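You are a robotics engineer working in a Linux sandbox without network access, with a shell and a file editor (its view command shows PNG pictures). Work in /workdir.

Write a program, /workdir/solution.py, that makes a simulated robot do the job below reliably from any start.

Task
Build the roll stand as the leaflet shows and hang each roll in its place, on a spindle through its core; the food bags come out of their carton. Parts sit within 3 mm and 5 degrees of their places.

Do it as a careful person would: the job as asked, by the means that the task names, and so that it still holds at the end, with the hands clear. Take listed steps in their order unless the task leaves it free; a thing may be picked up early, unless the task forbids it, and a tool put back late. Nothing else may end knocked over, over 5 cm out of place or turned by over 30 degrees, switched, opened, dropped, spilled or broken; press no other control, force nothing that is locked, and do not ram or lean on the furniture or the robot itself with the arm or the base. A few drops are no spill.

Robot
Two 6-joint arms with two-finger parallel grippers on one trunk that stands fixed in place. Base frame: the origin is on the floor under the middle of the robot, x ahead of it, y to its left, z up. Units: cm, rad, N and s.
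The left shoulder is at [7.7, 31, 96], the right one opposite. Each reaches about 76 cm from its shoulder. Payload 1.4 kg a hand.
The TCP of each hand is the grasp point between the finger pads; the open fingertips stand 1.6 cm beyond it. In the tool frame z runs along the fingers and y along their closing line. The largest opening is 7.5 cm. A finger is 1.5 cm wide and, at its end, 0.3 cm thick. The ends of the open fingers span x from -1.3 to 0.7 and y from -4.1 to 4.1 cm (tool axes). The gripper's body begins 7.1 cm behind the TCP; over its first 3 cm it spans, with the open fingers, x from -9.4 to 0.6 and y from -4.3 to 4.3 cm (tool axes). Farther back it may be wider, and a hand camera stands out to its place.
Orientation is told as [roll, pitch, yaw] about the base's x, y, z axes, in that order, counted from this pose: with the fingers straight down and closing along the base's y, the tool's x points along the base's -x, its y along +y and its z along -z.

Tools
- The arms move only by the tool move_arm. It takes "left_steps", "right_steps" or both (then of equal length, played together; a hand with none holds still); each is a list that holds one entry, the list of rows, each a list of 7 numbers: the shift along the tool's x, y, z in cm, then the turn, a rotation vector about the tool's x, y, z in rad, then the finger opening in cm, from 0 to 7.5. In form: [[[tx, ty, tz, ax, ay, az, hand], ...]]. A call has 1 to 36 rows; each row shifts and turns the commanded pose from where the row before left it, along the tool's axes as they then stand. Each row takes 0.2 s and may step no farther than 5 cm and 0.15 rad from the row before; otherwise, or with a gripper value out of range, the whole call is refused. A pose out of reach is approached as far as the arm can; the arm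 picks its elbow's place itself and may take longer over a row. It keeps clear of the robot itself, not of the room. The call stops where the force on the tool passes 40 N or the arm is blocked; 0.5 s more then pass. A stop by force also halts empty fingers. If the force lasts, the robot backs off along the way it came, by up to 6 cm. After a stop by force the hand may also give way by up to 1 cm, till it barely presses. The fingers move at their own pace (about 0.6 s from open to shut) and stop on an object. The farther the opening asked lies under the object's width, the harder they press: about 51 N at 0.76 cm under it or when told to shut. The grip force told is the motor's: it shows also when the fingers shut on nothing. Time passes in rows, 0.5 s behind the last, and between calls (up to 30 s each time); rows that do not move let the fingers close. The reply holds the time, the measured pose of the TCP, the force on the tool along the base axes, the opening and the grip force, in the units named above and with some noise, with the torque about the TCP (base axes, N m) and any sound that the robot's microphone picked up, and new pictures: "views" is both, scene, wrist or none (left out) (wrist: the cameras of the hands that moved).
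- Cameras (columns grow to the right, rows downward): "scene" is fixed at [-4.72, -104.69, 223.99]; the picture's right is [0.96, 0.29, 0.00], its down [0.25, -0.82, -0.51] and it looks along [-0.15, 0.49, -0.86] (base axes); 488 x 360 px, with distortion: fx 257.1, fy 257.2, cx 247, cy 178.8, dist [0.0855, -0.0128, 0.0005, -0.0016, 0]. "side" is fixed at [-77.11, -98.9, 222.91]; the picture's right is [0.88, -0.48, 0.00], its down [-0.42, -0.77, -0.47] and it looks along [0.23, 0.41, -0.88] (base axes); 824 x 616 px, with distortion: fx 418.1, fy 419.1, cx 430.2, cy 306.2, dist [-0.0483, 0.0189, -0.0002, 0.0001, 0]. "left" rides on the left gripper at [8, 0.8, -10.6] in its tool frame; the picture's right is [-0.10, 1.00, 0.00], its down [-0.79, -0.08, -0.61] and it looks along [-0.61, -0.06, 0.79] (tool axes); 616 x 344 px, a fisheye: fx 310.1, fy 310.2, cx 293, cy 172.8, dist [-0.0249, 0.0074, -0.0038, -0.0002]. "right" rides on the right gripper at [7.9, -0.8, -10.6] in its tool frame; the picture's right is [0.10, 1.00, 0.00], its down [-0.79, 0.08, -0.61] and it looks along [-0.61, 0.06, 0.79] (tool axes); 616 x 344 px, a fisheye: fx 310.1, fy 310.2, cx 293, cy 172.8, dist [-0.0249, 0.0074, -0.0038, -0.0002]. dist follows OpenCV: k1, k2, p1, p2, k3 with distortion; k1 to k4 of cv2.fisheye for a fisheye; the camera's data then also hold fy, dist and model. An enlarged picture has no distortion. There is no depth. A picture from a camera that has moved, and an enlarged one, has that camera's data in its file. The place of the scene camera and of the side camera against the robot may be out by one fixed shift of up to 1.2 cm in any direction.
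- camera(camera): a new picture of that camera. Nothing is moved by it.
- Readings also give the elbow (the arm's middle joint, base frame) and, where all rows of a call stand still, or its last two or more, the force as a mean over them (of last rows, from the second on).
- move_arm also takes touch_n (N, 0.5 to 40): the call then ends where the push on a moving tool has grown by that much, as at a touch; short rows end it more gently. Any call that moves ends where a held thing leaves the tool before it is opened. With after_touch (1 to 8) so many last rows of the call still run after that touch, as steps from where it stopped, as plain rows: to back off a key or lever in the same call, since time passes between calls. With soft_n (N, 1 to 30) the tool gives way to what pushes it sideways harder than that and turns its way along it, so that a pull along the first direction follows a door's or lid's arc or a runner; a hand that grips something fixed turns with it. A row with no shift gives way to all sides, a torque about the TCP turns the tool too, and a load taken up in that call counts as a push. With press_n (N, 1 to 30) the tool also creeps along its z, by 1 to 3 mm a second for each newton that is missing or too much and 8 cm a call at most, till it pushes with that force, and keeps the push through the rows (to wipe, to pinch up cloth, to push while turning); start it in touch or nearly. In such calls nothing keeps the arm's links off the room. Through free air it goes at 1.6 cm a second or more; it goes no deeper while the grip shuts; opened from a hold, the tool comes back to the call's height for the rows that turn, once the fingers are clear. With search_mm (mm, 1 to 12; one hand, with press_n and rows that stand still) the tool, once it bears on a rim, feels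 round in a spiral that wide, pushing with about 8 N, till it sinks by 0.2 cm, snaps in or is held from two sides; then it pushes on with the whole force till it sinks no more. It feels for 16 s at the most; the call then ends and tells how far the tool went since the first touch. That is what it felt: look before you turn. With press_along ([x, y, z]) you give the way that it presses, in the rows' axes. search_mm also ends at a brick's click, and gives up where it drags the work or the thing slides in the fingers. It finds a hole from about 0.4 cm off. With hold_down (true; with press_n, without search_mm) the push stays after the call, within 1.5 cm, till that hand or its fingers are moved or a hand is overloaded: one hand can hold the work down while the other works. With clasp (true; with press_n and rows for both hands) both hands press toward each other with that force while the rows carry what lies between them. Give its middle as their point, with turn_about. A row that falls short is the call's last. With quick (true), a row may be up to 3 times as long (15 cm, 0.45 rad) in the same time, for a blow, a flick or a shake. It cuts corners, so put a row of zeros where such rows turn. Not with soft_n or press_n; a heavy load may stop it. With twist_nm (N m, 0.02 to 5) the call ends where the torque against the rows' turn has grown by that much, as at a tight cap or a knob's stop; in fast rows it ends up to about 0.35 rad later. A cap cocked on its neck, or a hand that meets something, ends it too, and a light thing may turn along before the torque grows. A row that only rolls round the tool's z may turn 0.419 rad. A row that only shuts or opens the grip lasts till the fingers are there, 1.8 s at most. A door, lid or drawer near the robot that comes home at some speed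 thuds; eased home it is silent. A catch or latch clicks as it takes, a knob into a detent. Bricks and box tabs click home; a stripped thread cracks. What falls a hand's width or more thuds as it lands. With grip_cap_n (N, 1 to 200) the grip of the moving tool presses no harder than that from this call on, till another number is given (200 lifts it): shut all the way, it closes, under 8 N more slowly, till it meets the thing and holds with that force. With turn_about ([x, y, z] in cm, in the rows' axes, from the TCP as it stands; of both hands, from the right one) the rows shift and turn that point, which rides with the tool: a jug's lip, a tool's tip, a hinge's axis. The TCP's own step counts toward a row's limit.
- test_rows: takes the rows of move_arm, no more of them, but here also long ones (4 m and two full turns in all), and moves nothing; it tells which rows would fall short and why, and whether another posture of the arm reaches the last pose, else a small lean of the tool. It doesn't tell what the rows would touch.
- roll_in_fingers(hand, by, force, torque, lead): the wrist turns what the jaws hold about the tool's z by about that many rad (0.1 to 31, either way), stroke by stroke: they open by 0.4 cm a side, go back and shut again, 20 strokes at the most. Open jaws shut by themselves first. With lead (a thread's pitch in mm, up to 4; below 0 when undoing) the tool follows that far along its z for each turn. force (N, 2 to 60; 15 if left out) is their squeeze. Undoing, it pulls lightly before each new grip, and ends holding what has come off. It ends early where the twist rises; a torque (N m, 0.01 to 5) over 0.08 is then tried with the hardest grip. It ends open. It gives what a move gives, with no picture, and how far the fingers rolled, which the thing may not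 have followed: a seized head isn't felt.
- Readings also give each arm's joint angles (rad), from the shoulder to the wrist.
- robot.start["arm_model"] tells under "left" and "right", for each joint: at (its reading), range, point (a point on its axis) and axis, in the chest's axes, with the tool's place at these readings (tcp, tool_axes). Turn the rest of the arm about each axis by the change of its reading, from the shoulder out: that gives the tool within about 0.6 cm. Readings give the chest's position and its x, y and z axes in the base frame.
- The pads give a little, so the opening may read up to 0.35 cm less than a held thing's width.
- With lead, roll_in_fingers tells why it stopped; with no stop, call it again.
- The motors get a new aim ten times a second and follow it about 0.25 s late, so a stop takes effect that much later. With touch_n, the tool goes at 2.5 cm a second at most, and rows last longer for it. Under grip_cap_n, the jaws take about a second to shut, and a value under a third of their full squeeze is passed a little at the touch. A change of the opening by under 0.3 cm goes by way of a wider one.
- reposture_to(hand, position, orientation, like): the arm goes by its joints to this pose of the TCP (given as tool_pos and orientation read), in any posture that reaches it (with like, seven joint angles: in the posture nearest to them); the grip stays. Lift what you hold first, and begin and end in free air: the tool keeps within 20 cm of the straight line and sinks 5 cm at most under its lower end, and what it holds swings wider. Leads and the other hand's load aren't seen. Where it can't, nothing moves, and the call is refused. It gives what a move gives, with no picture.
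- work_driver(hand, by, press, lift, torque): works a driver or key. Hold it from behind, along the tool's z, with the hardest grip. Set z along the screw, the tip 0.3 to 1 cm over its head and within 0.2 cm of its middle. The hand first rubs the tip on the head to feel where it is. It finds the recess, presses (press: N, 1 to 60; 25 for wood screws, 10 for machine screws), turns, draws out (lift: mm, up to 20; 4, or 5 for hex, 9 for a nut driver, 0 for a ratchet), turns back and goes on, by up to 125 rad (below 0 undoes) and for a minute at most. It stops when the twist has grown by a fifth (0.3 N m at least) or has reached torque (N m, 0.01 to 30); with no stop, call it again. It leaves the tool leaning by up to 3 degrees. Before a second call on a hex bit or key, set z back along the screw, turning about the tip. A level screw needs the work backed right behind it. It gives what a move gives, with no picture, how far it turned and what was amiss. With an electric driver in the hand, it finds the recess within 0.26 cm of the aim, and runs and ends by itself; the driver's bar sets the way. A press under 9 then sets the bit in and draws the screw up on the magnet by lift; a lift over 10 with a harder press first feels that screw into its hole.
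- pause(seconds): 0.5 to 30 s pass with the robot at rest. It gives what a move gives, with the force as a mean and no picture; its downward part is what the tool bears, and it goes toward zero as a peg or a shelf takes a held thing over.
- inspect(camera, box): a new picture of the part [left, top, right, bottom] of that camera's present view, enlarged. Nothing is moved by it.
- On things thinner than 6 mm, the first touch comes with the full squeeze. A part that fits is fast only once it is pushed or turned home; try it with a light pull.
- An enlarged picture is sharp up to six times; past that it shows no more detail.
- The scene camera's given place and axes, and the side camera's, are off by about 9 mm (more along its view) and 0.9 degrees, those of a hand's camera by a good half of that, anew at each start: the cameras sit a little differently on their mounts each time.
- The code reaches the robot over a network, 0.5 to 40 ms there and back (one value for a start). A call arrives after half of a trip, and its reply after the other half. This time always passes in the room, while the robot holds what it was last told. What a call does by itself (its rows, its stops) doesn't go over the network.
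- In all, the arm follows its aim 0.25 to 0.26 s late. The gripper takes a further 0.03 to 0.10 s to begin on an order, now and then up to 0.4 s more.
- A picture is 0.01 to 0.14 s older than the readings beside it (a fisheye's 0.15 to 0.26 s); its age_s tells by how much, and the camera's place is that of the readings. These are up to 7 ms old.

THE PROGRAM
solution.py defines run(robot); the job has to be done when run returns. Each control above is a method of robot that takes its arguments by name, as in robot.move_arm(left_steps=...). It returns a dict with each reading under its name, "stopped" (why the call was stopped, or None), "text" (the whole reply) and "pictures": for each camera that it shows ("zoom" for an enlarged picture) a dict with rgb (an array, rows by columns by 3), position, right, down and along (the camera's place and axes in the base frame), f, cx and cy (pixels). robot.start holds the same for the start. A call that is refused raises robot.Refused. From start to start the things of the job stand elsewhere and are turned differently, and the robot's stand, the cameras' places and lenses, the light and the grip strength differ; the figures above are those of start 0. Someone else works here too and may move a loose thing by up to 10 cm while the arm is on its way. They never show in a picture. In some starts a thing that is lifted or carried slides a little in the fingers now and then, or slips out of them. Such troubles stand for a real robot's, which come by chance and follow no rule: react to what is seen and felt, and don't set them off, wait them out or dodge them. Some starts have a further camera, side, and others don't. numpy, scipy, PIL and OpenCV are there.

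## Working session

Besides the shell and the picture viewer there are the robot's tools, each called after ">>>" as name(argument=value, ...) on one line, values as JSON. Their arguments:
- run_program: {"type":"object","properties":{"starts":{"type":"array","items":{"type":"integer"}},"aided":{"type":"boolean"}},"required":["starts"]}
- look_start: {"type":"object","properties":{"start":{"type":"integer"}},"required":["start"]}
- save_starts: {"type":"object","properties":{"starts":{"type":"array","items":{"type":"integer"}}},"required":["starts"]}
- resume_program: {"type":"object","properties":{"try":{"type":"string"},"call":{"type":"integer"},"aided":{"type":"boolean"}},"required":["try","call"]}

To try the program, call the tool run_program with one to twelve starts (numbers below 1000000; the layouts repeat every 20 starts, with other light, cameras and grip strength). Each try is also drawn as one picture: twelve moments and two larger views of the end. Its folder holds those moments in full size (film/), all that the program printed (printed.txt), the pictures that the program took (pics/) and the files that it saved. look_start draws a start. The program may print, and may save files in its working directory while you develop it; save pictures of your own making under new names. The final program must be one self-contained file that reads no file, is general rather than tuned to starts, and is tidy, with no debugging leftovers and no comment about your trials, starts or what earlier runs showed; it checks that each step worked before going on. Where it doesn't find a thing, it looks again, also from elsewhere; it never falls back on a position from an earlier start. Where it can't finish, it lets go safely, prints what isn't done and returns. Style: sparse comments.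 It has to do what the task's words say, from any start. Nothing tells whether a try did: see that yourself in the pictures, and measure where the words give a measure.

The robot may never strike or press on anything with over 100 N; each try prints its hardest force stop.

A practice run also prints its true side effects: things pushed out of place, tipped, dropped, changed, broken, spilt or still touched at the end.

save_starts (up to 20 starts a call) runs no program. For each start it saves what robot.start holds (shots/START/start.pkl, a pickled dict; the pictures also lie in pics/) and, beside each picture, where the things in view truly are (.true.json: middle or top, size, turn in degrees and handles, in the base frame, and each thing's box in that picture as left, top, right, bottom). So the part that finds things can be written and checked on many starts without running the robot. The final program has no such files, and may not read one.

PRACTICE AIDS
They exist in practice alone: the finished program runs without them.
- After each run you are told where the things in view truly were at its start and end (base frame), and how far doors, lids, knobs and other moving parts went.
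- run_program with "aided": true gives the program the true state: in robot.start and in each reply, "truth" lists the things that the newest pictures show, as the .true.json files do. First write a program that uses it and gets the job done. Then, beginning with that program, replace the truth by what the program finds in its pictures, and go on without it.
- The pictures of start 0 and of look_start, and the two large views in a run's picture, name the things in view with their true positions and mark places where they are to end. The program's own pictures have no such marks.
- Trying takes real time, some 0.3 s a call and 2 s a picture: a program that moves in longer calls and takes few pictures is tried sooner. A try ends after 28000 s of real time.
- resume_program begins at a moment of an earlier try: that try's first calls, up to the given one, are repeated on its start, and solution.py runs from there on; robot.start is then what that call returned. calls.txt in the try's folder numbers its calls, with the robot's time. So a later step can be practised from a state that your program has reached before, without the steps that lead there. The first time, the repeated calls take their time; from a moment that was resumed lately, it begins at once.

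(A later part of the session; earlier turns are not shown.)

```bash
cd /workdir && cat src/f_sight.py
```

```text
# ---------------------------------------------------------------- finding

# How unsure a part's pose is: when it has just been seen, when it may have been nudged, and when it has been found.
SEEN = spread(0.06, 0.06, 0.02, 0.05, 0.05, 0.2)
NUDGED = spread(0.35, 0.3, 0.06, 0.2, 0.2, 1.2)
FOUND = spread(0.9, 0.5, 0.06, 0.2, 0.2, 2.0)
ROLLING = spread(0, 0, 0.1, 0, 0.5, 0)
DROPPED = spread(0, 0, 0.5, 8.0, 2.5, 0)
GRIPPED = spread(0.3, 0.08, 0.3, 0.8, 2.0, 0.7)
REGIONS = [(-20, 14, -58, -34), (-20, 16, -42, -14), (-17, 17, -17, 17), (-17, 17, 14, 44), (-17, 20, 38, 57),
           (12, 36, 0, 44)]
CONTAINERS = {"white": ["carton"], "spindle": list(ROLLS)}
CELL = 0.4
TABLE_X, TABLE_Y = np.arange(-26, 40, CELL), np.arange(-66, 61, CELL)


def racked(board):
    """The parts that the board's racks hold."""
    places = [("panel", PANEL, RACK_PANELS, 0.3), ("rail", RAIL, RACK_RAILS, 0.8), ("spindle", SPINDLE, RACK_SPINDLES, 1.8)]
    return [Part(name, shape, shift(0, y, z), board) for name, shape, ys, z in places for y in ys]


def laid_out(board):
    """The loose things at the places that the board has for them."""
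    rolls = [Part(name, shape, shift(0, CRADLES[name], shape.radius), board) for name, shape in ROLLS.items()]
    return [Part("base", BASE, shift(), board), Part("carton", CARTON, shift(0.3, CRADLES["white"]), board)] + rolls[:3]


def rests(part):
    """The places in the board's racks and cradles for a part of this kind."""
    if part.name in ROLLS:
        return shift(0, list(CRADLES.values())[:3], part.shape.radius)
    return np.array([other.place for other in racked(None) + laid_out(None) if other.name == part.name])


def lying(part, cov):
    """A covariance in level axes, told in the axes of a part that may lie on its side."""
    return carried(cov, inv(unspun(part.pose)) @ part.pose)


def unsure(part):
    """How far a part may be from where it was last seen, if it has crept a little."""
    crept = carried(GRIPPED, part.place) if isinstance(part.holder, Hand) else lying(part, NUDGED)
    return crept if part.doubt is None else crept + part.doubt


def loosened(part, cov):
    """A round part has no turn about its axis to find, but may lie a little higher or lower."""
    if not isinstance(part.shape, Rod):
        return cov
    return (cov + ROLLING) * np.outer([1, 1, 1, 0, 1, 1], [1, 1, 1, 0, 1, 1])


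def likeness(part, views, parts):
    """How far the pixels that should show a part have its colour, up to 1. White is told from silver by its light."""
    colours, lights = [np.zeros(1)], [np.zeros(1)]
    for view in views:
        uv = view.grid(4).reshape(-1, 2)
        uv = uv[cast(view.pose, view.rays(uv), [part])[1] == 0]
        uv = uv[cast(view.pose, view.rays(uv), [part] + parts + view.blockers)[1] == 0]
        colours.append(sample(view.colours, uv) @ (AKIN[np.unique(part.shape.colours)].max(0) > 0.55))
        green = view.rgb[view.colours[..., GREEN] > 0.7]
        if len(green) > 500:
            lights.append(sample(view.rgb, uv)[:, 1] / np.percentile(green[:, 1], 70))
    white = np.clip((np.percentile(np.concatenate(lights), 30) - 0.9) / 0.35, 0, 1)
    return min(1, np.concatenate(colours).mean() / 0.5) * {"white": white, "silver": 1 - white}.get(part.name, 1)


class Watcher(Cell):
    """Finds the things, and keeps track of them and of the hands."""

    def __init__(self, robot):
        super().__init__(robot)
        self.recent = []

    def forget(self, part):
        super().forget(part)
        self.recent = []

    def parts(self):
        return self.still() + self.limbs(*self.hands)

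    def named(self, name):
        return [thing for thing in self.things if thing.name == name]

    def shoot(self, *hands, balance=False):
        rows = {hand.name + "_steps": [[[0.0] * 6 + [hand.opening]]] for hand in hands}
        pictures = self.call("move_arm", views="wrist", **rows)["pictures"]
        for hand in hands:
            self.check_hold(hand)
            hand.gains = white_balance(pictures[hand.name]) if balance else hand.gains
        return [View(pictures[hand.name], hand.camera, hand.gains) for hand in hands]

    def look(self, hands, loose=(), views=None):
        """Fits the hands and the loose parts to new pictures; loose tells what is unsure beyond the usual."""
        views = views or self.shoot(*hands)
        wanted, loose = [self.board] + self.things, dict(loose)
        shown = [thing for thing in self.things if thing.doubt is not None and any(
            view.shows(apply(inv(view.pose) @ thing.pose, thing.shape.skin)).any() for view in views)]
        doubts = {thing: loosened(thing, loose.get(thing, thing.doubt)) for thing in shown + list(loose)}
        fit = Fit(views, self.parts(), wanted, {**{hand: hand.doubt() for hand in hands}, **doubts})
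        fit.good = True
        for hand, view in zip(hands, views):
            count, share = fit.support([part for part in wanted if not part.rides(hand)], view)
            if count > 30 and share > 0.5:
                hand.learn(fit.doubt(hand))
            else:
                fit.good = False
        for thing in doubts:
            count, share = fit.support([part for part in self.things if part.rides(thing)])
            if share > 0.5 and count > 15 and (fit.good or thing in loose):
                thing.doubt = fit.doubt(thing) + SEEN
            elif thing not in loose:
                fit.undo(thing)
        return fit

    def recheck(self, hands, doubts, views=None):
        """Looks at parts. Returns the fit if each is about where it was thought to be; wider doubts get a second go."""
        views, movers = views or self.shoot(*hands), [*doubts, *hands]
        before = [mover.place for mover in movers]
        for scale in (1, 9):
            fit = self.look(hands, {part: scale * doubt for part, doubt in doubts.items()}, views)
            if all(fit.shows(part) for part in doubts):
                return fit
            for mover, place in zip(movers, before):
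                mover.place = place
        return None

    def vantage(self, hand, groups, span=(19, 32), margin=3.0, steep=0.5, unlike=(), avoid=()):
        """The tool pose from which this hand's camera sees each group of points best."""
        points = np.vstack(groups)
        share = block_diag(*[np.full((len(group), 1), 1 / len(group)) for group in groups])
        middle, count = points.mean(0), 3000
        bearing = np.arctan2(*(middle - hand.shoulder())[1::-1])
        yaw, tip, lean = RANDOM.uniform((-1.9, -0.6, -0.4), (1.9, 0.6, 0.9), (count, 3)).T
        poses = turn(Z, bearing + yaw) @ turn(X, tip) @ turn(Y, -lean) @ FINGERS_DOWN
        aim = hand.lens.rays(hand.lens.centre + RANDOM.uniform((-190, -125), (190, -10), (count, 2)))
        seen = apply(hand.camera.place, aim * RANDOM.uniform(*span, (count, 1)))
        poses[:, :3, 3] = middle - np.einsum("nij,nj->ni", poses[:, :3, :3], seen)
        q, room = hand.solve(poses)
        keep = (room > 0.06) & (poses[:, 2, 3] > BOARD_Z + margin)
        poses, q = np.concatenate([hand.pose[None], poses[keep]]), np.vstack([hand.q, q[keep]])
        eyes = poses @ hand.camera.place
        p = apply(inv(eyes), points)
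        worth = hand.lens.shows(p, 12) * np.minimum(1.0, span[0] / np.linalg.norm(p, axis=2))
        worth *= np.clip(unit(eyes[:, None, :3, 3] - points)[..., 2] / steep, 0, 1) ** 3
        worth *= in_sight(hand.camera.pose, p.reshape(-1, 3), self.limbs(hand)).reshape(worth.shape)
        toil = 0.002 * np.linalg.norm((q - hand.q) * JOINT_LEVERS, axis=1)
        for eye in unlike:
            toil += 0.6 * np.exp(-np.linalg.norm(eyes[:, :3, 3] - eye[:3, 3], axis=1) / 10)

        def merit(k):
            return np.log(worth[k] @ share + 0.02).mean(-1) - toil[k]

        order = []
        for some in np.array_split(np.argsort(-merit(np.arange(len(q)))), len(q) // 150 + 1):
            if len(order) < 50:
                some = some[self.gaps(hand, q[some], parts=self.limbs(self.other(hand)) + list(avoid), far=4.5) > 4]
                order += list(some[self.gaps(hand, q[some], parts=self.still(), far=margin + 0.5) > margin])
        if not order:
            raise Trouble(f"the {hand.name} camera has no place to look from")
        order = order[:70]
        screens = self.still() + self.limbs(self.other(hand))
        for k in order:
            worth[k] *= in_sight(eyes[k], p[k], screens)
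        return poses[order[np.argmax(merit(order))]]

    def watch(self, hand, groups, **options):
        goal = self.vantage(hand, groups, **options)
        if apart(goal, hand.pose) > 0.1:
            self.go(hand, goal)

    def patch(self, x0, x1, y0, y1):
        """Points over a part of the table, given in the board's axes."""
        x, y = grid(np.linspace(x0, x1, 5), np.linspace(y0, y1, 6))
        return apply(self.board.pose, np.c_[x, y, np.full(len(x), 3.0)])

    def calibrate(self, hand, view):
        """Finds how the camera sits on its mount, from the outline of the fingers. Tells whether it did."""
        marks = outline(view, hand.body, hand.fingers)
        points = apply(inv(view.pose), marks["point"])
        out = 2.5 * marks["normal"] * marks["lit"][:, None]
        light = np.log(view.rgb.mean(-1) + 8)

        def contrast(d):
            uv = view.pixels(points - d[:, None])
            return np.tanh(sample(light, uv + out) - sample(light, uv - out)).mean(1)

        hand.camera.place = hand.camera.place @ along(climb(contrast, [1.8] * 3))
        uv = outline(view, hand.body, hand.fingers)["uv"]
        (left, top), (right, bottom) = np.clip([uv.min(0) - 12, uv.max(0) + 12], 0, view.size).astype(int).tolist()
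        views = [view]
        for side in ([left, top, (left + right) // 2, bottom], [(left + right) // 2, top, right, bottom]):
            zoom = self.robot.inspect(camera=hand.name, box=side)["pictures"]["zoom"]
            views.append(View(zoom, hand.camera, hand.gains))
        fit = Fit(views, hand.body, hand.fingers, {hand.camera: spread(0.15, 0.15, 0.3, 0.1, 0.1, 0.4)})
        return fit.support(hand.fingers)[1] > 0.65

    def sight_board(self, hand, view, guess, widths):
        """Roughly where the board lies and how the camera is tilted, by the colours; and how well they match."""
        eye, uv = view.pose, view.grid(9).reshape(-1, 2)
        rays = view.rays(uv)
        keep = np.isinf(cast(eye, rays, self.limbs(*self.hands))[0]) & (rays @ eye[2, :3] < -0.25) & (rays[:, 2] > 0.5)
        rays, seen = rays[keep], sample(view.colours, uv[keep]).argmax(1)
        ahead = eye[:3, :3] @ unit(np.array([0, -0.3, 1]))
        pivot = along(eye[:3, 3] + ahead * (BOARD_Z - eye[2, 3]) / ahead[2])
        nominal = Part("board", BOARD, shift())
        fixed = [nominal, Part("leaflet", LEAFLET, shift())] + racked(nominal)
        spots = np.column_stack(grid(np.arange(-30, 50, 0.8), np.arange(-80, 80, 0.8), 0.0))

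        def chances(source, scene):
            colour = cast(along(source), unit(spots - source), scene)[2].reshape(100, 200)
            return (AKIN / AKIN.sum(1, keepdims=True))[np.where(colour == OTHER, GREY, colour)]

        def score(d):
            camera = inv(nudge(pivot, d) @ inv(pivot) @ guess) @ eye
            slant = rays @ np.swapaxes(camera[:, :3, :3], 1, 2)
            ground = camera[:, None, :2, 3] - slant[..., :2] / slant[..., 2:] * camera[:, None, 2:3, 3]
            cell = np.clip(((ground - spots[0, :2]) / 0.8).round(), 0, (99, 199)).astype(int)
            return odds[cell[..., 0], cell[..., 1], seen].mean(1)

        for blur, widths in ((2.5, [*widths[:2], 0.1, 0.01, 0.01, widths[2]]), (1.2, [4, 4, 2.5, 0.1, 0.1, 0.1]),
                             (0.7, [2, 2, 1.5, 0.05, 0.05, 0.05])):
            bare, full = (chances((inv(guess) @ eye)[:3, 3], scene) for scene in (fixed, fixed + laid_out(nominal)))
            loose = cv2.GaussianBlur(np.maximum(full - bare, 0), (0, 0), 4)
            chance = cv2.GaussianBlur(bare, (0, 0), blur) * (1 - loose.sum(-1, keepdims=True)) + loose
            odds = np.log(chance + 0.02)
            best = climb(score, widths)
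            merit, guess = score(best[None])[0], nudge(pivot, best) @ inv(pivot) @ guess
        level = nudge(along(eye[:3, 3]), np.r_[0, 0, 0, np.cross(guess[:3, 2], Z)]) @ along(-eye[:3, 3])
        board = flat_pose(*(level @ guess)[:2, 3], BOARD_Z, heading(level @ guess))
        return board, board @ inv(guess) @ eye, merit

    def take_bearings(self, hand, first):
        """Calibrates a camera and ties its hand to the board. The first hand also fixes the board's place."""
        self.jaws(hand, 6.0)
        tried, calibrated = [], False
        for _ in range(5):
            strip = [self.patch(-17, 14, y, y + 30) for y in (-45, -15, 15)]
            self.watch(hand, strip, span=(36, 48), margin=7.0, steep=0.7, unlike=tried)
            view, = self.shoot(hand, balance=True)
            calibrated = calibrated or self.calibrate(hand, view)
            board, eye, _ = self.sight_board(hand, view, self.board.pose, (6, 6, 0.12))
            self.board.place = board if first else self.board.place
            before, prior = (hand.mean, hand.cov), hand.doubt()
            hand.place = self.board.pose @ inv(board) @ eye @ inv(hand.camera.place)
            hand.learn(0.25 * prior)
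            fit = self.look([hand], views=[view])
            tried.append(view.pose)
            if calibrated and fit.good and fit.support([self.board] + self.things)[1] > 0.65:
                return view.frozen(self.limbs(*self.hands))
            hand.mean, hand.cov = before
        raise Trouble(f"the {hand.name} camera does not find the board")

    def traces(self, views, height):
        """From above, what the known things leave unexplained: colours, and edges as doubled angles."""
        x, y = grid(TABLE_X, TABLE_Y)
        spots = apply(self.board.pose, np.c_[x, y, self.ground(x, y) + height])
        total, weights = 0, 0.01
        for view in views:
            uv = view.grid(3)
            which = cast(view.pose, view.rays(uv).reshape(-1, 3), self.still() + view.blockers)[1].reshape(uv.shape[:2])
            free = sum(cv2.erode(np.float32(which == k), np.ones((3, 3))) for k, part in enumerate(self.still())
                       if part.name in ("board", "table"))
            p = apply(inv(view.pose), spots).reshape(len(TABLE_X), -1, 3)
            uv, far = view.pixels(p), np.linalg.norm(p, axis=-1)
            weight = view.shows(p) * sample(free, (uv - 1) / 3) ** 2
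            weight = (weight * ((view.pose[2, 3] - BOARD_Z - height) * 35 / far ** 2) ** 4)[..., None]
            a, b = np.gradient(np.log(sample(view.rgb, uv) + 20), axis=(0, 1))
            edges = np.stack([(a * a - b * b).sum(-1), 2 * (a * b).sum(-1)], -1)
            edges /= (a * a + b * b).sum(-1, keepdims=True) + 0.004
            total, weights = total + weight * np.dstack([edges, sample(view.colours, uv)]), weights + weight
        return np.float32(total / weights), np.float32(0.01 / weights[..., 0])

    @staticmethod
    def ground(x, y):
        """The height of the board or the table, in the board's axes."""
        return np.where((x > BOARD.low[0]) & (abs(y) < BOARD.high[1]), 0, TABLE_Z - BOARD_Z)

    def likely_places(self, views, shape, stance, count):
        """Poses in the board's axes at which something of this shape's size and colour seems to lie in this stance."""
        length, width, height = abs(apply(stance, shape.high - shape.low)) / 2
        traces, unseen = self.traces(views, height)
        colour = traces[..., 2:] @ AKIN[np.unique(shape.colours)].max(0) + 0.4 * unseen
        reach = int(np.hypot(length + 2, width + 2) / CELL)
        x, y = np.mgrid[-reach:reach + 1, -reach:reach + 1] * CELL
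        angles, scores = np.arange(48) * np.pi / 48, []
        for angle in angles:
            u, v = x * np.cos(angle) + y * np.sin(angle), y * np.cos(angle) - x * np.sin(angle)
            lengthwise = -traces[..., 0] * np.cos(2 * angle, dtype="f") - traces[..., 1] * np.sin(2 * angle, dtype="f")

            def mean(image, mask):
                return cv2.filter2D(image, -1, np.float32(mask / mask.sum()), borderType=cv2.BORDER_CONSTANT)

            sides = [mean(lengthwise, (abs(u) < length) & (abs(v - s * (width + 0.1)) < 0.4)) for s in (-1, 1)]
            ends = mean(-lengthwise, (abs(abs(u) - length) < 0.5) & (abs(v) < width))
            inside = mean(colour, (abs(u) < length) & (abs(v) < 0.85 * width))
            out = np.maximum((abs(u) - length) / 2, abs(v) - width - 0.2)
            scores.append(inside * (np.minimum(*sides) + 0.4 * ends + inside - mean(colour, (out > 0.2) & (out < 1))))
        scores, places = np.array(scores) * (TABLE_X > BOARD.low[0])[:, None], []
        for _ in range(count):
            k, i, j = np.unravel_index(scores.argmax(), scores.shape)
            scores[np.arange(k - 3, k + 4) % 48, max(i - 5, 0):i + 6, max(j - 5, 0):j + 6] = -9
            floor = self.ground(TABLE_X[i], TABLE_Y[j]) + height
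            for flip in (0, np.pi)[:1 + (shape in (CARTON, PANEL, BASE))]:
                pose = flat_pose(TABLE_X[i], TABLE_Y[j], floor, angles[k] + flip)
                places.append(pose @ stance @ along(-(shape.high + shape.low) / 2))
        return places

    def candidates(self, part, views):
        """Likely places with their doubts. One that reaches into a rack is raised to lie on it."""
        heights = np.arange(0, 2.5, 0.25)
        for stance in turn(X, [0, np.pi / 2, -np.pi / 2][:3 if part.shape in (PANEL, RAIL) else 1]):
            for place in self.likely_places(views, part.shape, stance, 5):
                skins = apply(self.board.pose @ raised(place, heights), part.shape.skin)
                height = heights[np.argmax(clearance(skins, self.fixtures, far=0.1) > -0.3)]
                yield raised(place, height), FOUND + DROPPED * (height > 0)

    def family(self, part):
        """A part and what is fixed in it."""
        return [part] + [thing for thing in self.things + self.missing if thing.holder is part and thing.doubt is None]

    def try_place(self, part, views, doubt):
        """Fits a part to frozen views, and tells how well it shows there, up to about 1."""
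        points, family = apply(part.pose, part.shape.skin), self.family(part)
        views = [view for view in views if view.shows(apply(inv(view.pose), points)).mean() > 0.15]
        views = sorted(views, key=lambda view: np.linalg.norm(view.pose[:3, 3] - part.pose[:3, 3]))[:3]
        if not views:
            return 0.0
        others = [other for other in self.still() if other not in family]
        doubts = {part: loosened(part, doubt), **{view.camera: spread(*[0.05] * 3, *[0.1] * 3) for view in views}}
        fit = Fit(views, others + family, family, doubts)
        for view in views:
            fit.undo(view.camera)
        (count, share), (ends, end_share) = (fit.support(family, across=a, clear=0.2) for a in (False, True))
        part.doubt = fit.doubt(part) + 4 * SEEN
        merit = 0.7 * share * min(1, count / 30) + 0.3 * end_share * min(1, ends / 8)
        return merit * (0.5 + 0.5 * likeness(part, views, others + family[1:]))

    def plausible(self, part):
        """Whether a part rests on something, and does not run through another thing."""
        skin = apply(part.pose, part.shape.skin)[None]
        solid = [thing for thing in self.things if thing.name not in CONTAINERS.get(part.name, ())]
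        return clearance(skin, solid)[0] > -0.45 and clearance(skin, self.fixtures + self.things)[0] < 0.8

    def detect(self, part, views, guesses):
        """Looks for a missing part in these views, first at the guessed places. Tells whether it is there."""
        holder, tries = part.holder, [(0.6, part.place, part.doubt)]
        part.holder = self.board
        for group in ([(place, FOUND) for place in guesses], self.candidates(part, views)):
            for part.place, doubt in group:
                merit = self.try_place(part, views, lying(part, doubt))
                tries.append((merit * self.plausible(part), part.place, part.doubt))
                if tries[-1][0] > 0.9:
                    break
            if best_of(tries)[0] > 0.8:
                break
        merit, part.place, part.doubt = best_of(tries)
        part.holder = self.board if merit > 0.6 else holder
        return merit > 0.6

    def relocate(self, part, views, bias):
        """Searches these views for a part that has pivoted in the fingers or has slid along itself."""
        views = [view.frozen([limb for limb in self.limbs(*self.hands) if not limb.rides(part)]) for view in views]
        searches = [grid(0, np.arange(-10, 10.1, 2))]
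        if part.holder in self.hands:
            searches.insert(0, grid(np.radians(np.arange(-63, 64, 7)), 0))
        for pivots, slides in searches:
            start, doubt, tries = part.place, 5 * unsure(part), [(0.45, part.place, part.doubt)]
            for pivot, slide in zip(pivots, slides):
                part.place = turn(Y, pivot) @ start @ shift(slide)
                merit = self.try_place(part, views, doubt) + bias * (pivot == slide == 0)
                tries.append((merit, part.place, part.doubt))
            _, part.place, part.doubt = best_of(tries)

    def scan(self, region):
        """Adds a view of this part of the table to the recent ones."""
        patch = self.patch(*region)
        hand = min(self.hands, key=lambda h: np.linalg.norm(patch.mean(0) - h.shoulder()) + 25 * bool(h.held))
        if not hand.held:
            self.jaws(hand, OPEN)
        self.make_room(hand, (along(patch.mean(0) + 15 * Z) @ FINGERS_DOWN)[None])
        self.watch(hand, [patch], span=(28, 44), margin=5.0, steep=0.85, unlike=[view.pose for view in self.recent])
        fit = self.look([hand])
        if fit.good:
            self.recent = self.recent[-5:] + [fit.views[0].frozen(self.limbs(*self.hands))]

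    def find(self, part, guesses):
        """Looks for a missing part in the recent views, then from one place after another, outward from the first guess."""
        x, y = np.clip(guesses[0][:2, 3], (-6, -48), (12, 44))
        regions = sorted(REGIONS, key=lambda r: abs(np.mean(r[2:]) - y))
        for region in [(x - 16, x + 16, y - 13, y + 13)] * 2 + regions[:2] + regions + [None]:
            if self.recent and self.detect(part, self.recent, guesses):
                family = self.family(part)
                self.things += family
                self.missing = [thing for thing in self.missing if thing not in family]
                return True
            if region:
                self.scan(region)
        return False

    def find_board(self):
        guess = flat_pose(47, 0, BOARD_Z, 0)
        sights = [self.sight_board(hand, hand.lens, guess, (22, 28, 0.25)) for hand in self.hands]
        self.board.place = max(sights, key=lambda sight: sight[2])[0]
        self.things = racked(self.board)
        self.recent = [self.take_bearings(self.left, True), self.take_bearings(self.right, False)]

    def place_trunk(self):
        """The room's axes are tied to the board; this puts the robot's body where the shoulders are in them."""
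        left, right = self.left.shoulder(), self.right.shoulder()
        middle = (left + right - self.left.chain.points[0] - self.right.chain.points[0]) / 2
        self.trunk.place = flat_pose(*middle[:2], 0, np.arctan2(right[0] - left[0], left[1] - right[1]))
```

```bash
cd /workdir && cat src/g_skills.py
```

```text
# ---------------------------------------------------------------- handling

TOUCH = 22
SQUEEZE = {"carton": 14, **dict.fromkeys(ROLLS, 35)}
LEANS = np.arange(-0.2, 0.91, 0.1)
EDGEWAYS = (-np.pi / 2, np.pi / 2)
NO_WAY = -np.inf, None


def grips(xs, zs, leans, spins=0.0, best=(0.0, 0.2), weights=(0.06, 0.6)):
    """Tool poses across a part, in its axes, and what each costs for straying from the best x and lean.

    Both count forward, away from the hand's camera.
    """
    x, z, lean, flip, spin = grid(xs, zs, leans, (0, np.pi), spins)
    poses = turn(X, spin) @ turn(Z, flip) @ shift(x, 0, z) @ turn(Y, -lean) @ FINGERS_DOWN
    cost = weights[0] * abs(x - best[0]) + weights[1] * abs(lean - best[1]) + 0.4 * (z - z.min()) + 0.6 * abs(spin)
    return poses, cost


def usual_grips(part):
    if part.shape is PANEL:
        poses, cost = grips((-10.3, -6.5, -5.6, -4.7, -1.2, 0, 1.2, 4.7, 5.6), 0, LEANS, best=(1.5, 0.3), weights=(0.08, 0.6))
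        return shift(z=panel_top(poses[:, 0, 3]) - 2.4) @ poses, cost
    if part.shape is RAIL:
        faces = grips(np.arange(-9, 9.1, 1.5), 2.1, LEANS)
        edges = grips(np.arange(-1.2, 1.3, 0.3), 0.2, (-0.1, 0, 0.1, 0.2), EDGEWAYS, best=(0, 0))
        return np.vstack([faces[0], shift(z=1.6) @ edges[0]]), np.r_[faces[1], edges[1] - 0.8]
    if part.shape is CARTON:
        return grips(np.arange(-4, 4.1, 1), 3.4, LEANS, best=(-2, 0.2))
    if part.shape is SPINDLE:
        return grips(np.arange(-4, 4.1, 2), (0.4, 1.15), LEANS, (-0.4, 0, 0.4))
    return grips(np.arange(-8, 8.1, 1), 0.3, LEANS[:10], (-0.4, 0, 0.4), best=(-3, 0.4), weights=(0.1, 0.8))


def girth(part, grasps):
    """The part's width between the pads."""
    edgeways = (abs(grasps[..., 2, 1]) > 0.7) & (not isinstance(part.shape, Rod))
    return np.where(edgeways, part.shape.high[2], 2 * part.shape.high[1])


def backed(grasps, distance):
    """Grips drawn straight off the part."""
    away = unit(np.cross(grasps[..., :3, 1], X))
    away *= -np.sign((away * grasps[..., :3, 2]).sum(-1, keepdims=True))
    return along(away * np.asarray(distance)[..., None]) @ grasps


def ends_of(part):
    """Points on each end of a part."""
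    skin = part.shape.skin
    return [apply(part.pose, skin[side * skin[:, 0] > 0.6 * part.shape.high[0]][::3]) for side in (-1, 1)]


class Worker(Watcher):
    """Picks things up, passes them from hand to hand and puts them down."""

    def around(self, part):
        return [other for other in self.still() if not other.rides(part)]

    def ease(self, hand, part, places, grasps):
        """How well the hand gets at the part with each grip at each place: 1 is well, 0 is only just."""
        places, grasps = np.broadcast_arrays(places, grasps)
        tools = places @ grasps
        ease = np.minimum(hand.reaches(tools, raised(tools, 6.5), places @ backed(grasps, 5)) / 0.14, 1)
        k = ease > 0
        if k.any():
            fingers = apply(tools[k], finger_skin(np.minimum(girth(part, grasps[k]) + 0.7, OPEN)))
            ease[k] = np.minimum(ease[k], (clearance(fingers, self.around(part), far=0.5) + 0.15) / 0.6)
            k = ease > 0
        if k.any():
            ease[k] = np.minimum(ease[k], self.gaps(hand, hand.solve(tools[k])[0], BODY_SKIN, self.around(part), 2.2) / 2.2)
        return ease

    def serves(self, hand, goals):
        """Whether the grip on the held part will do at these stages."""
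        return all(self.ease(hand, hand.held, stage, inv(hand.held.place)).max() > 0 for stage in goals)

    def rate(self, hand, part, options, stages, enough=1):
        """The merit of each grip, up to 2; at least the best few are worked out. At each stage one pose has to serve."""
        grasps, cost = options
        room = np.min([np.ones(len(cost))] + [hand.reaches(stage[:, None] @ grasps).max(0) for stage in stages], axis=0)
        hope = np.where(room > 0.04, 2 * np.minimum(room / 0.14, 1) - cost, -np.inf)
        order = np.argsort(-hope)[:np.isfinite(hope).sum()]
        merit = np.full(len(cost), -np.inf)
        for some in (order[k:k + 30] for k in range(0, len(order), 30)):
            if (merit > hope[some[0]]).sum() >= enough:
                break
            ease = np.minimum(clearance(apply(grasps[some], BODY_SKIN), [Part("", part.shape, shift())], far=1.4) - 0.2, 1)
            for stage in stages:
                k = ease > 0.3
                ease[k] = np.minimum(ease[k], self.ease(hand, part, stage[:, None], grasps[some[k]]).max(0))
            merit[some] = np.where(ease > 0.3, 2 * ease - cost[some], -np.inf)
        return merit

    def choose(self, hand, part, options, stages):
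        """The merit of the best grip, and that grip."""
        merit = self.rate(hand, part, options, stages)
        return merit.max(), options[0][merit.argmax()]

    def sight(self, hands, part):
        """Tells whether a part shows where it was thought to be, or slid or pivoted from there."""
        views, watched = self.shoot(*hands), [part] + [part.holder] * (part.holder in self.things)

        def support():
            fit = self.recheck(hands, {thing: unsure(thing) for thing in watched}, views)
            return fit and fit.support([part])[0] >= 25 and fit.support([part], across=True)

        ends = support()
        if ends and ends[0] >= 5 and ends[1] > 0.7:
            return True
        place, doubt = part.place, part.doubt
        self.relocate(part, views, 0.16 if ends and ends[0] < 5 else 0.05)
        if apart(place, part.place, 10) > 1.0 and support():
            return True
        part.place, part.doubt = place, doubt
        return bool(ends)

    def seek(self, hand, part):
        """Looks at a part with this hand's camera from one place after another. Returns which look showed it, or 0."""
        eyes, hands = [], [hand] + [self.other(hand)] * part.rides(self.other(hand))
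        for attempt in range(1, 5):
            if self.sight(hands, part):
                return attempt
            eyes.append(hand.camera.pose)
            if attempt < 4:
                self.watch(hand, ends_of(part), span=(24, 36), steep=0.25 if len(hands) > 1 else 0.8, unlike=eyes)
        return 0

    def opening_for(self, hand, part, grasp):
        """The opening that leaves the fingers as far from the part as from its neighbours."""
        plays = np.r_[0.7, np.arange(1.0, 3.6, 0.5)]
        openings = np.minimum(girth(part, grasp) + plays, OPEN)
        others = self.around(part) + [p for p in self.limbs(self.other(hand)) if not p.rides(part)]
        return openings[np.argmax(np.minimum(plays / 2, clearance(apply(part.pose @ grasp, finger_skin(openings)), others)))]

    def take(self, hand, part, grasp):
        """Looks at the part from just off it, comes in and shuts the fingers on it."""
        def off(distance):
            return part.pose @ backed(grasp, distance)

        self.jaws(hand, OPEN)
        gaps = np.arange(2.0, 12.0, 0.5)
        free = clearance(apply(off(gaps), finger_skin(OPEN)), self.still()) > 1.3
        gap = gaps[np.argmax(free & (clearance(apply(off(gaps), finger_skin(0.0)), [part]) > 1.3))]
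        self.go(hand, off(gap + 1))
        self.settle(hand, off(gap), 0.5)
        expected, seen = part.pose, self.seek(hand, part)
        if not seen and part.holder not in self.hands:
            self.forget(part.holder if part.holder.shape is CARTON else part)
        if not seen or apart(expected, part.pose, 10) > 2.0:
            raise Trouble(f"the {part.name} is not where it was")
        if apart(hand.pose, off(gap), 10) > 1.2:
            self.go(hand, off(gap))
            self.look([hand], {part: 4 * SEEN})
        opening, width = self.opening_for(hand, part, grasp), girth(part, grasp)
        self.jaws(hand, opening)
        self.settle(hand, off(gap - 0.8), 0.25)
        if self.slide(hand, off(0.15), touch_n=TOUCH):
            self.slide(hand, off(gap))
            raise Trouble(f"the fingers met something on their way to the {part.name}")
        self.settle(hand, off(0), 0.2, 5, way=(off(0) - off(1))[:3, 3])
        self.jaws(hand, 0, grip_cap_n=SQUEEZE.get(part.name, 200))
        if abs(hand.width + 0.1 - width) > 0.3 + 0.06 * width:
            self.jaws(hand, opening)
            self.slide(hand, off(gap))
            raise Trouble(f"the fingers did not close on the {part.name}")
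        grasp = nudge(grasp, offset(grasp, inv(part.pose) @ hand.pose) * (1, 0, 1, 0, 1, 0))
        part.home = part.place if part.home is None else part.home
        part.holder, part.place, part.doubt = hand, inv(grasp), SEEN
        hand.held, hand.girth, self.recent = part, width, []

    def lift(self, hand):
        """Raises the held part till it is free."""
        part, heights = hand.held, np.arange(2.5, 9.0, 0.5)
        free = clearance(apply(raised(part.pose, heights), part.shape.skin), self.still()) > 1.5
        if self.slide(hand, raised(hand.pose, heights[np.argmax(free)] + 0.5), touch_n=30):
            raise Trouble(f"the {part.name} is caught")

    def let_go(self, hand, holder):
        """Opens the fingers and draws them off the part, which stays with this holder."""
        part, hand.held, self.recent = hand.held, None, []
        grasp = inv(part.pose) @ hand.pose
        self.relax(hand)
        part.put(part.pose, holder)
        self.jaws(hand, self.opening_for(hand, part, grasp), grip_cap_n=200)
        poses = part.pose @ backed(grasp, np.arange(1.5, 9.0, 0.5))
        gaps = clearance(apply(poses, finger_skin(0.0)), self.still() + self.limbs(self.other(hand)), far=1.5)
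        if self.slide(hand, poses[np.argmax(np.where(hand.reaches(poses) > -0.02, gaps, -9))], touch_n=TOUCH):
            raise Trouble(f"the {hand.name} hand is caught at the {part.name}")

    def carrying(self, hand, pose):
        """The tool pose that brings the held part to this pose."""
        return pose @ inv(hand.held.pose) @ hand.pose

    def put_down(self, hand, places):
        """Sets the held part down at the handiest of these places. If it has pivoted, being set down rights it."""
        part = hand.held
        pivots = np.radians([0, -12, 12, -24, 24, -36, 36, -48, 48])
        skins = apply(self.board.pose @ raised(places, 0.6), part.shape.skin)
        free = clearance(skins, [thing for thing in self.things if not thing.rides(hand)], far=0.5)
        ease = self.ease(hand, part, self.board.pose @ places[:, None], inv(turn(Y, pivots) @ part.place))
        k, n = np.unravel_index(np.argmax(ease + 4 * free[:, None] - 1.5 * abs(pivots)), ease.shape)
        pose, pivot = self.board.pose @ places[k], turn(Y, pivots[n])
        self.go(hand, raised(pose @ inv(pivot @ part.place), 3.5 + 22 * abs(np.sin(pivots[n]))))
        self.look([hand], {part: 0.25 * unsure(part)})
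        part.place = pivot @ part.place
        self.slide(hand, self.carrying(hand, raised(pose, 1.5)), pace=0.8, free=not n)
        if not n:
            self.settle(hand, self.carrying(hand, raised(pose, 1.0)), 0.25)
        self.slide(hand, self.carrying(hand, raised(pose, -0.1)), free=False, touch_n=TOUCH)
        self.let_go(hand, self.board)
        part.place, part.doubt = places[k], unsure(part)
        if isinstance(part.shape, Rod):
            self.reframe(part, unspun(part.pose))

    def put_back(self, hand):
        """Sets the held part down in a rack or a cradle; the carton goes where it stood."""
        part = hand.held
        if part.shape is CARTON:
            return self.put_down(hand, part.home[None])
        x, flip, spin = grid((0, -3, 3), (0, np.pi), np.linspace(-np.pi, np.pi, 21) if isinstance(part.shape, Rod) else 0)
        return self.put_down(hand, (rests(part)[:, None] @ shift(x) @ turn(Z, flip) @ turn(X, spin)).reshape(-1, 4, 4))

    def meeting(self, first, second, merit):
        """A level frame in the air in which two hands can work together and which of their ways suits it, or None.

        Each of first and second is a hand with its tool poses in the frame's axes: a row of them for each way.
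        """
        count = 20000
        x, y, z, yaw, spin = RANDOM.uniform((26, -22, 92, -np.pi, -1.5), (52, 22, 110, np.pi, 1.5), (count, 5)).T
        frames, way = flat_pose(x, y, z, yaw) @ turn(X, spin), RANDOM.integers(len(merit), size=count)
        k, room, toil = np.arange(count), np.full(count, 0.3), np.zeros(count)
        for hand, poses in (first, second):
            for step in range(poses.shape[1]):
                q, left = hand.solve(frames[k] @ poses[way[k], step])
                room[k] = np.minimum(room[k], left)
                toil[k] += 0.003 * np.linalg.norm((q - hand.q) * JOINT_LEVERS, axis=1) / poses.shape[1]
                toil[k] += 0.5 * (frames[k] @ poses[way[k], step])[:, 2, 2] / poses.shape[1]
                k = k[room[k] > 0.08]
        (hand, poses), (other, others) = first, second
        for i in k[np.argsort(toil[k] - merit[way[k]] - 5 * room[k])][:300]:
            ghost = hand.ghost(frames[i] @ poses[way[i], 0])
            q, others_q = hand.solve(frames[i] @ poses[way[i]])[0], other.solve(frames[i] @ others[way[i]])[0]
            if (self.gaps(other, others_q, BODY_SKIN, ghost, 2.0).min() > 1.8 and all(
                    self.gaps(*arm, parts=self.still(), far=4.5).min() > 4 for arm in ((hand, q), (other, others_q)))):
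                return frames[i], way[i]
        return None

    def plan_hand_over(self, giver, gives, takes):
        """From rated grips of both hands, the best way to pass a part: its merit, the two grips and the meeting pose."""
        pairs = np.column_stack(grid(*(np.flatnonzero(np.isfinite(merit)) for _, merit in (gives, takes))))
        if not len(pairs):
            return None
        i, j = RANDOM.permutation(pairs)[:1500].T
        gripper = [Part("", p.shape, shift(y=side * 1.5)) for p, side in zip(giver.body, (-1, 1, 0, 0))]
        skin = np.vstack([finger_skin(OPEN), BODY_SKIN])[::2]
        gap = clearance(apply(inv(gives[0][i]) @ takes[0][j], skin), gripper, far=3.0)
        merit = np.where(gap > 1.5, 0.5 * (gives[1][i] - 2) + takes[1][j] + 0.4 * (gap - 3), -np.inf)
        k = np.argsort(-merit)[:min(np.isfinite(merit).sum(), 200)]
        gives, takes = gives[0][i[k]], takes[0][j[k]]
        found = len(k) and self.meeting((giver, backed(gives[:, None], (0, 4))),
                                        (self.other(giver), backed(takes[:, None], (0, 7))), merit[k])
        return (merit[k[found[1]]] - 0.4, gives[found[1]], takes[found[1]], found[0]) if found else None

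    def plan_passing(self, first, part, takes, and_back):
        """The merit and the steps of passing a part on from this hand, and perhaps back, into one of these rated grips."""
        options, second, last = usual_grips(part), self.other(first), []
        if second.held or first.held not in (part, None):
            return NO_WAY
        if and_back:
            way = self.plan_hand_over(second, (options[0], self.rate(second, part, options, [], np.inf)), takes)
            if not way:
                return NO_WAY
            takes, last = (way[1][None], np.array(way[:1])), [(first, *way[2:])]
        if first.held:
            gives = inv(part.place)[None], np.full(1, 2.0)
        else:
            gives = options[0], self.rate(first, part, options, [part.pose[None]], np.inf)
        way = self.plan_hand_over(first, gives, takes)
        return (way[0], [(first, way[1], None)] * (not first.held) + [(second, *way[2:])] + last) if way else NO_WAY

    def plan(self, part, options, goals, takers):
        """The best way to get a part into one of these hands with a grip that serves at the goals: merit and steps."""
        if part.holder in takers and self.serves(part.holder, goals):
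            return 2.0, []
        ways = [NO_WAY]
        for hand in takers:
            if not hand.held and part.holder not in self.hands:
                merit, grasp = self.choose(hand, part, options, [part.pose[None], *goals])
                ways.append((merit, [(hand, grasp, None)]))
        if best_of(ways)[0] < 0.2:
            takes = {hand: (options[0], self.rate(hand, part, options, goals, np.inf)) for hand in takers}
            ways += [self.plan_passing(self.other(hand), part, takes[hand], False) for hand in takers]
            for hand in takers * 3:
                if best_of(ways)[0] < -0.6 and (part.shape is not PANEL or part.holder is hand):
                    ways.append(self.plan_passing(hand, part, takes[hand], True))
        return best_of(ways) if np.isfinite(best_of(ways)[0]) else NO_WAY

    def fetch(self, part, steps):
        """Each step is a hand, its grip, and where the other hand is to offer the part if that has it."""
        if steps is None:
            raise Trouble(f"no hand can bring the {part.name} to its place")
        for hand, grasp, pose in steps:
            giver = self.other(hand)
            if pose is None:
                self.take(hand, part, grasp)
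                self.lift(hand)
            else:
                self.go(giver, self.carrying(giver, pose))
                self.take(hand, part, grasp)
                self.let_go(giver, hand)
        return part.holder
```

```bash
cd /workdir && cat src/h_job.py src/j_run.py
```

```text
# ---------------------------------------------------------------- the stand

class Slot:
    """A place in the stand, with the poses in the base's axes in which a part fills it, and the parts now in it."""

    def __init__(self, label, name, places):
        self.label, self.name, self.places = label, name, places
        self.parts, self.redone = {}, 0


class Seat(Slot):
    """The part's ends, at the lever from its middle, meet the joint at the entry's height; it is clear at the depth."""

    def __init__(self, label, name, places, lever, entry, depth):
        super().__init__(label, name, places)
        self.lever, self.entry, self.depth = lever, entry, depth

    def tilted(self, first, second, x=0.0, first_y=0.0, second_y=0.0):
        """Poses beside the seated one, from the heights and sideways shifts of the part's -x end and +x end."""
        return (shift(x, (first_y + second_y) / 2, (first + second) / 2)
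                @ turn(Z, (second_y - first_y) / (2 * self.lever)) @ turn(Y, (first - second) / (2 * self.lever)))

    def way_in(self):
        """One end feels its way in with a sideways sweep, then the other."""
        t = np.linspace(0, 1, 121)
        first = self.entry + np.interp(t, (0, 0.15, 0.5, 0.7), (0.45, -0.4, -0.55, -0.7))
        second = self.entry + np.interp(t, (0, 0.15, 0.5, 0.7, 1), (1.5, 0.65, 0.5, -0.4, -0.6))
        early, late = (np.interp(t, (a, a + 0.05, a + 0.15, a + 0.35), (0, 1, 1, 0)) for a in (0.13, 0.65))
        sweep = 0.4 * np.sin(2 * np.pi * t / 0.15)
        if self.name == "panel":
            x = np.interp(t, (0.4, 0.55, 1), (0.45, -0.15, 0))
        else:
            x = 0.35 * (early + 0.5 * late) * np.sin(2 * np.pi * t / 0.1)
        return self.tilted(first, second, x, early * sweep, (early + late) * sweep)


ACROSS = turn(Z, [np.pi / 2, -np.pi / 2])
IN_PLACE = spread(0.35, 0.15, 0.25, 0.4, 0.8, 0.7)


def misfit(part, place):
    """How far a part of the stand is from its place, along itself or at its ends across; 1 is what is allowed."""
    ends = apply(inv(place) @ part.place, [(-GROOVE_Y, 0, 0), (GROOVE_Y, 0, 0)])
    lengthwise, across = {"panel": (0.35, 0.4), "rail": (0.35, 0.4), "spindle": (0.23, 0.55)}.get(part.name, (0.23, 0.8))
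    return max(abs(ends[:, 0].mean()) / lengthwise, abs(ends[:, 1:]).max() / across)


class Builder(Worker):
    """Puts the stand together."""

    def __init__(self, robot):
        super().__init__(robot)
        self.grooves = [Seat(f"{side} panel", "panel", shift(0, [y], FLOOR), 14, 1.0, 1.0)
                        for side, y in (("right", -GROOVE_Y), ("left", GROOVE_Y))]
        self.notches = [Seat(f"{end} rail", "rail", shift(x, 0, FLOOR + z - NOTCH) @ ACROSS, GROOVE_Y, NOTCH, 3.4)
                        for end, x, z in zip(("rear", "front"), (RAIL_X, -RAIL_X), RAIL_SEATS[::-1])]
        self.slots, self.base = self.grooves + self.notches, None

    def slot_of(self, part):
        return next((slot for slot in self.slots if part in slot.parts), None)

    def vacate(self, slot):
        if slot:
            for part in slot.parts:
                part.doubt = unsure(part)
            slot.parts = {}

    def forget(self, part):
        self.vacate(self.slot_of(part))
        super().forget(part)

    def take(self, hand, part, grasp):
        super().take(hand, part, grasp)
        self.vacate(self.slot_of(part))

    def audit(self, slot, hands):
        """Looks whether a slot's parts sit in their places. If they do not, the slot is to be filled anew."""
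        doubts, eyes, shown = {**dict.fromkeys(slot.parts, IN_PLACE), self.base: NUDGED}, [], False
        for hand in hands + hands[:1] + [None]:
            if self.recheck(hands, doubts):
                shown, worst = True, max(misfit(*item) for item in slot.parts.items())
                if worst < 1 + 0.25 * slot.redone:
                    for part, place in slot.parts.items():
                        part.place = place @ shift(offset(place, part.place)[0] * (part.shape is not RAIL))
                        part.doubt = None
                    return
            if hand:
                eyes.append(hand.camera.pose)
                ends = sorted(ends_of(next(iter(slot.parts))), key=lambda end: np.linalg.norm(end[0] - hand.shoulder()))
                self.watch(hand, ends[:1], span=(20, 30), steep=0.7, unlike=eyes)
        slot.redone += 1
        for part in list(slot.parts) * (not shown):
            self.forget(part)
        self.vacate(slot)
        raise Trouble(f"the {slot.label} does not sit in its place")

    def align(self, hand, place, within, doubts):
        """Holds the part at this pose in the base's axes, as both cameras see it."""
        part = hand.held
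        for _ in range(3):
            self.settle(hand, self.carrying(hand, self.base.pose @ place), within, 14)
            if not self.recheck([hand, self.other(hand)], doubts):
                raise Trouble(f"the {part.name} does not show over its place")
            if apart(part.pose, self.base.pose @ place, 14) < 2 * within:
                return

    def insert(self, hand, seat):
        part, observer, way = hand.held, self.other(hand), seat.way_in()
        place = seat.places[self.ease(hand, part, self.base.pose @ seat.places, inv(part.place)).argmax()]
        self.go(hand, self.carrying(hand, self.base.pose @ raised(place, seat.depth + 3)))
        x, z = grid((10.5, 12, 13.5), (-1, 1, 3))
        mouth = np.c_[x, 0 * x, z + seat.entry]
        self.watch(observer, [apply(self.base.pose @ place, mouth * (side, 1, 1) + (0, y, 0))
                              for side in (-1, 1) for y in (-0.6, 0.6)], span=(22, 36), steep=0.35,
                   avoid=hand.ghost(self.carrying(hand, self.base.pose @ place)))
        doubts = {part: unsure(part), self.base: NUDGED}
        for aside in (0, 0.1, -0.1, 0.25, -0.25):
            aim = place @ shift(y=aside)
            self.align(hand, raised(aim @ way[0], seat.depth - seat.entry + 1.5), 0.5, doubts)
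            self.align(hand, raised(aim @ way[0], seat.depth - seat.entry), 0.2, {part: 0.25 * doubts[part], self.base: 4 * SEEN})
            if self.enter(hand, seat, aim, doubts):
                self.let_go(hand, self.base)
                part.place, seat.parts = place, {part: place}
                return self.audit(seat, [observer, hand])
            self.slide(hand, raised(hand.pose, seat.depth + 1))
        raise Trouble(f"the {seat.label} does not go in")

    def enter(self, hand, seat, place, doubts):
        """Works the held part into its seat, and tells whether it is home."""
        part, hands = hand.held, [hand, self.other(hand)]

        def height():
            self.recheck(hands, doubts)
            miss = offset(self.base.pose @ place, part.pose)
            return miss[2] + seat.lever * abs(miss[4]) if np.hypot(*miss[:2]) < 0.7 else np.inf

        self.slide(hand, *self.carrying(hand, self.base.pose @ place @ seat.way_in()), pace=0.22, free=False)
        if height() > seat.entry - 0.15:
            return False
        for push in (0.5, 1.2):
            t = np.linspace(0, 1, 25)
            z = np.interp(t, (0, 0.7), (seat.entry - 0.6, -push))
            way = seat.tilted(z, z, 0, *[0.15 * np.sin(4 * np.pi * t)] * 2)
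            self.slide(hand, *self.carrying(hand, self.base.pose @ place @ way), pace=0.3, free=False)
            if height() < 0.35:
                return True
        return False

    def fill(self, seat, relay=None):
        """Fills a seat. If no hand gets a part there, the relay seat is filled and the other hand takes it from there."""
        parts = [part for part in self.named(seat.name) if self.slot_of(part) in (None, relay)]
        ways = [(*NO_WAY, None)]
        for part in [part for part in parts if part.holder in self.hands] or sorted(parts, key=lambda p: bool(self.slot_of(p))):
            ways.append((*self.plan(part, usual_grips(part), [self.base.pose @ seat.places], self.hands), part))
            if ways[-1][0] > 1.2:
                break
        merit, steps, part = best_of(ways)
        if relay and not relay.parts and merit < 0.5:
            return self.fill(relay)
        if steps is None:
            raise Trouble(f"no hand can bring the {seat.label} to its place")
        self.insert(self.fetch(part, steps), seat)


# ---------------------------------------------------------------- the whole job

class Job(Hanger):
    """Does one step after another, and picks up the thread after a setback."""

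    def survey(self):
        self.find_board()
        self.place_trunk()
        self.missing = laid_out(self.board)
        self.base, self.carton = self.missing[:2]
        self.missing.append(Part("white", ROLLS["white"], IN_CARTON, self.carton))
        self.missing[-1].doubt = SEEN
        self.retrieve()

    def guesses(self, part):
        """Places in the board's axes at which a missing part may well be."""
        places = [inv(self.board.pose) @ part.pose]
        if part.shape is SPINDLE:
            for roll in [roll for name in ROLLS for roll in self.named(name) if not self.slot_of(roll)]:
                if np.linalg.norm(roll.pose[:3, 3] - part.pose[:3, 3]) < 20:
                    places += list(inv(self.board.pose) @ unspun(roll.pose) @ shift(np.arange(-15, 16, 3), 0, -CORE_PLAY))
        slides = (0, -3, 3, -6, 6) if part.shape in (PANEL, RAIL, SPINDLE) else (0,)
        return places + [place @ shift(x) for x in slides for place in rests(part)]

    def nest(self, part):
        """Notes what a part that has been found lies in, and which way round the base is to be built on."""
        if self.packed(part):
            self.stow(part)
        if part is self.base and len(self.family(part)) == 1 and not -0.75 * np.pi < heading(part.pose) <= 0.25 * np.pi:
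            part.place = part.place @ turn(Z, np.pi)
        for roll in [roll for name in ROLLS for roll in self.named(name) if part.shape is SPINDLE]:
            ends = apply(inv(roll.pose) @ part.pose, [(-ROLL_HALF, 0, 0), (ROLL_HALF, 0, 0)])
            if np.linalg.norm(ends[:, 1:], axis=1).max() < CORE_R and abs(ends[:, 0]).min() < 1.3 * ROLL_HALF:
                self.rest(part, roll)

    def retrieve(self):
        """Looks for all that is missing. What is not found stays missing."""
        for part in list(self.missing):
            if part in self.missing and self.find(part, self.guesses(part)):
                self.nest(part)

    def step(self):
        """Does the next thing that is to be done; tells whether there was one."""
        if self.base not in self.things:
            raise Trouble("the base is missing")
        slot = next((slot for slot in self.slots if not slot.parts), None)
        if slot in self.berths:
            self.load(slot)
        elif slot in self.notches:
            self.fill(slot)
        elif slot and any(later.parts for later in self.notches):
            raise Trouble(f"the {slot.label} is out of place under the rails")
        elif slot:
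            self.fill(slot, self.grooves[1] if slot is self.grooves[0] else None)
        elif self.carton.home is not None and (abs(offset(self.carton.home, self.carton.place)) > (2.5, 2.5, 9, 9, 9, 0.3)).any():
            self.move_carton(self.carton.home)
        else:
            for slot in self.slots[::-1]:
                self.audit(slot, self.hands)
            return False
        return True

    def recover(self, setbacks):
        """Finds out how things stand. After every second setback in a row, rolls and spindles are taken up afresh."""
        for hand in self.hands:
            self.relax(hand)
            if hand.held and self.packed(hand.held):
                roll = hand.held
                self.let_go(hand, self.carton)
                self.stow(roll)
            self.rise(hand, 1.5)
        for hand, part in [(hand, hand.held) for hand in self.hands if hand.held]:
            seen = self.seek(self.other(hand), part)
            for thing in self.contents(part):
                if seen and not self.seek(self.other(hand), thing):
                    self.forget(thing)
            if not seen or part is self.carton or (setbacks % 2 == 0 and isinstance(part.shape, Rod)):
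                self.put_back(hand)
            if not seen:
                self.forget(part)
        if self.base in self.things and not self.seek(min(self.hands, key=lambda hand: bool(hand.held)), self.base):
            self.forget(self.base)
        self.retrieve()

    def work(self):
        setbacks = 0
        for _ in range(45):
            try:
                if self.base is None:
                    self.survey()
                elif setbacks:
                    self.recover(setbacks)
                if not self.step():
                    return True
                setbacks = 0
            except (Trouble, self.robot.Refused) as trouble:
                print(f"Setback: {trouble}.")
                setbacks += 1
                if setbacks > 7:
                    break
        return False

    def withdraw(self):
        """Sets down what is still held, and takes the hands clear of the work."""
        for hand in self.hands * 3:
            try:
                if hand.held:
                    self.put_back(hand)
                self.park(hand)
            except (Trouble, self.robot.Refused) as trouble:
                print(f"Setback: {trouble}.")


def run(robot):
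    job = Job(robot)
    done = job.work()
    job.withdraw()
    undone = [slot.label for slot in job.slots if not slot.parts] or ["putting the carton back and the last check"]
    print("The stand is built and the rolls hang." if done else f"Not done: {', '.join(undone)}.")
```

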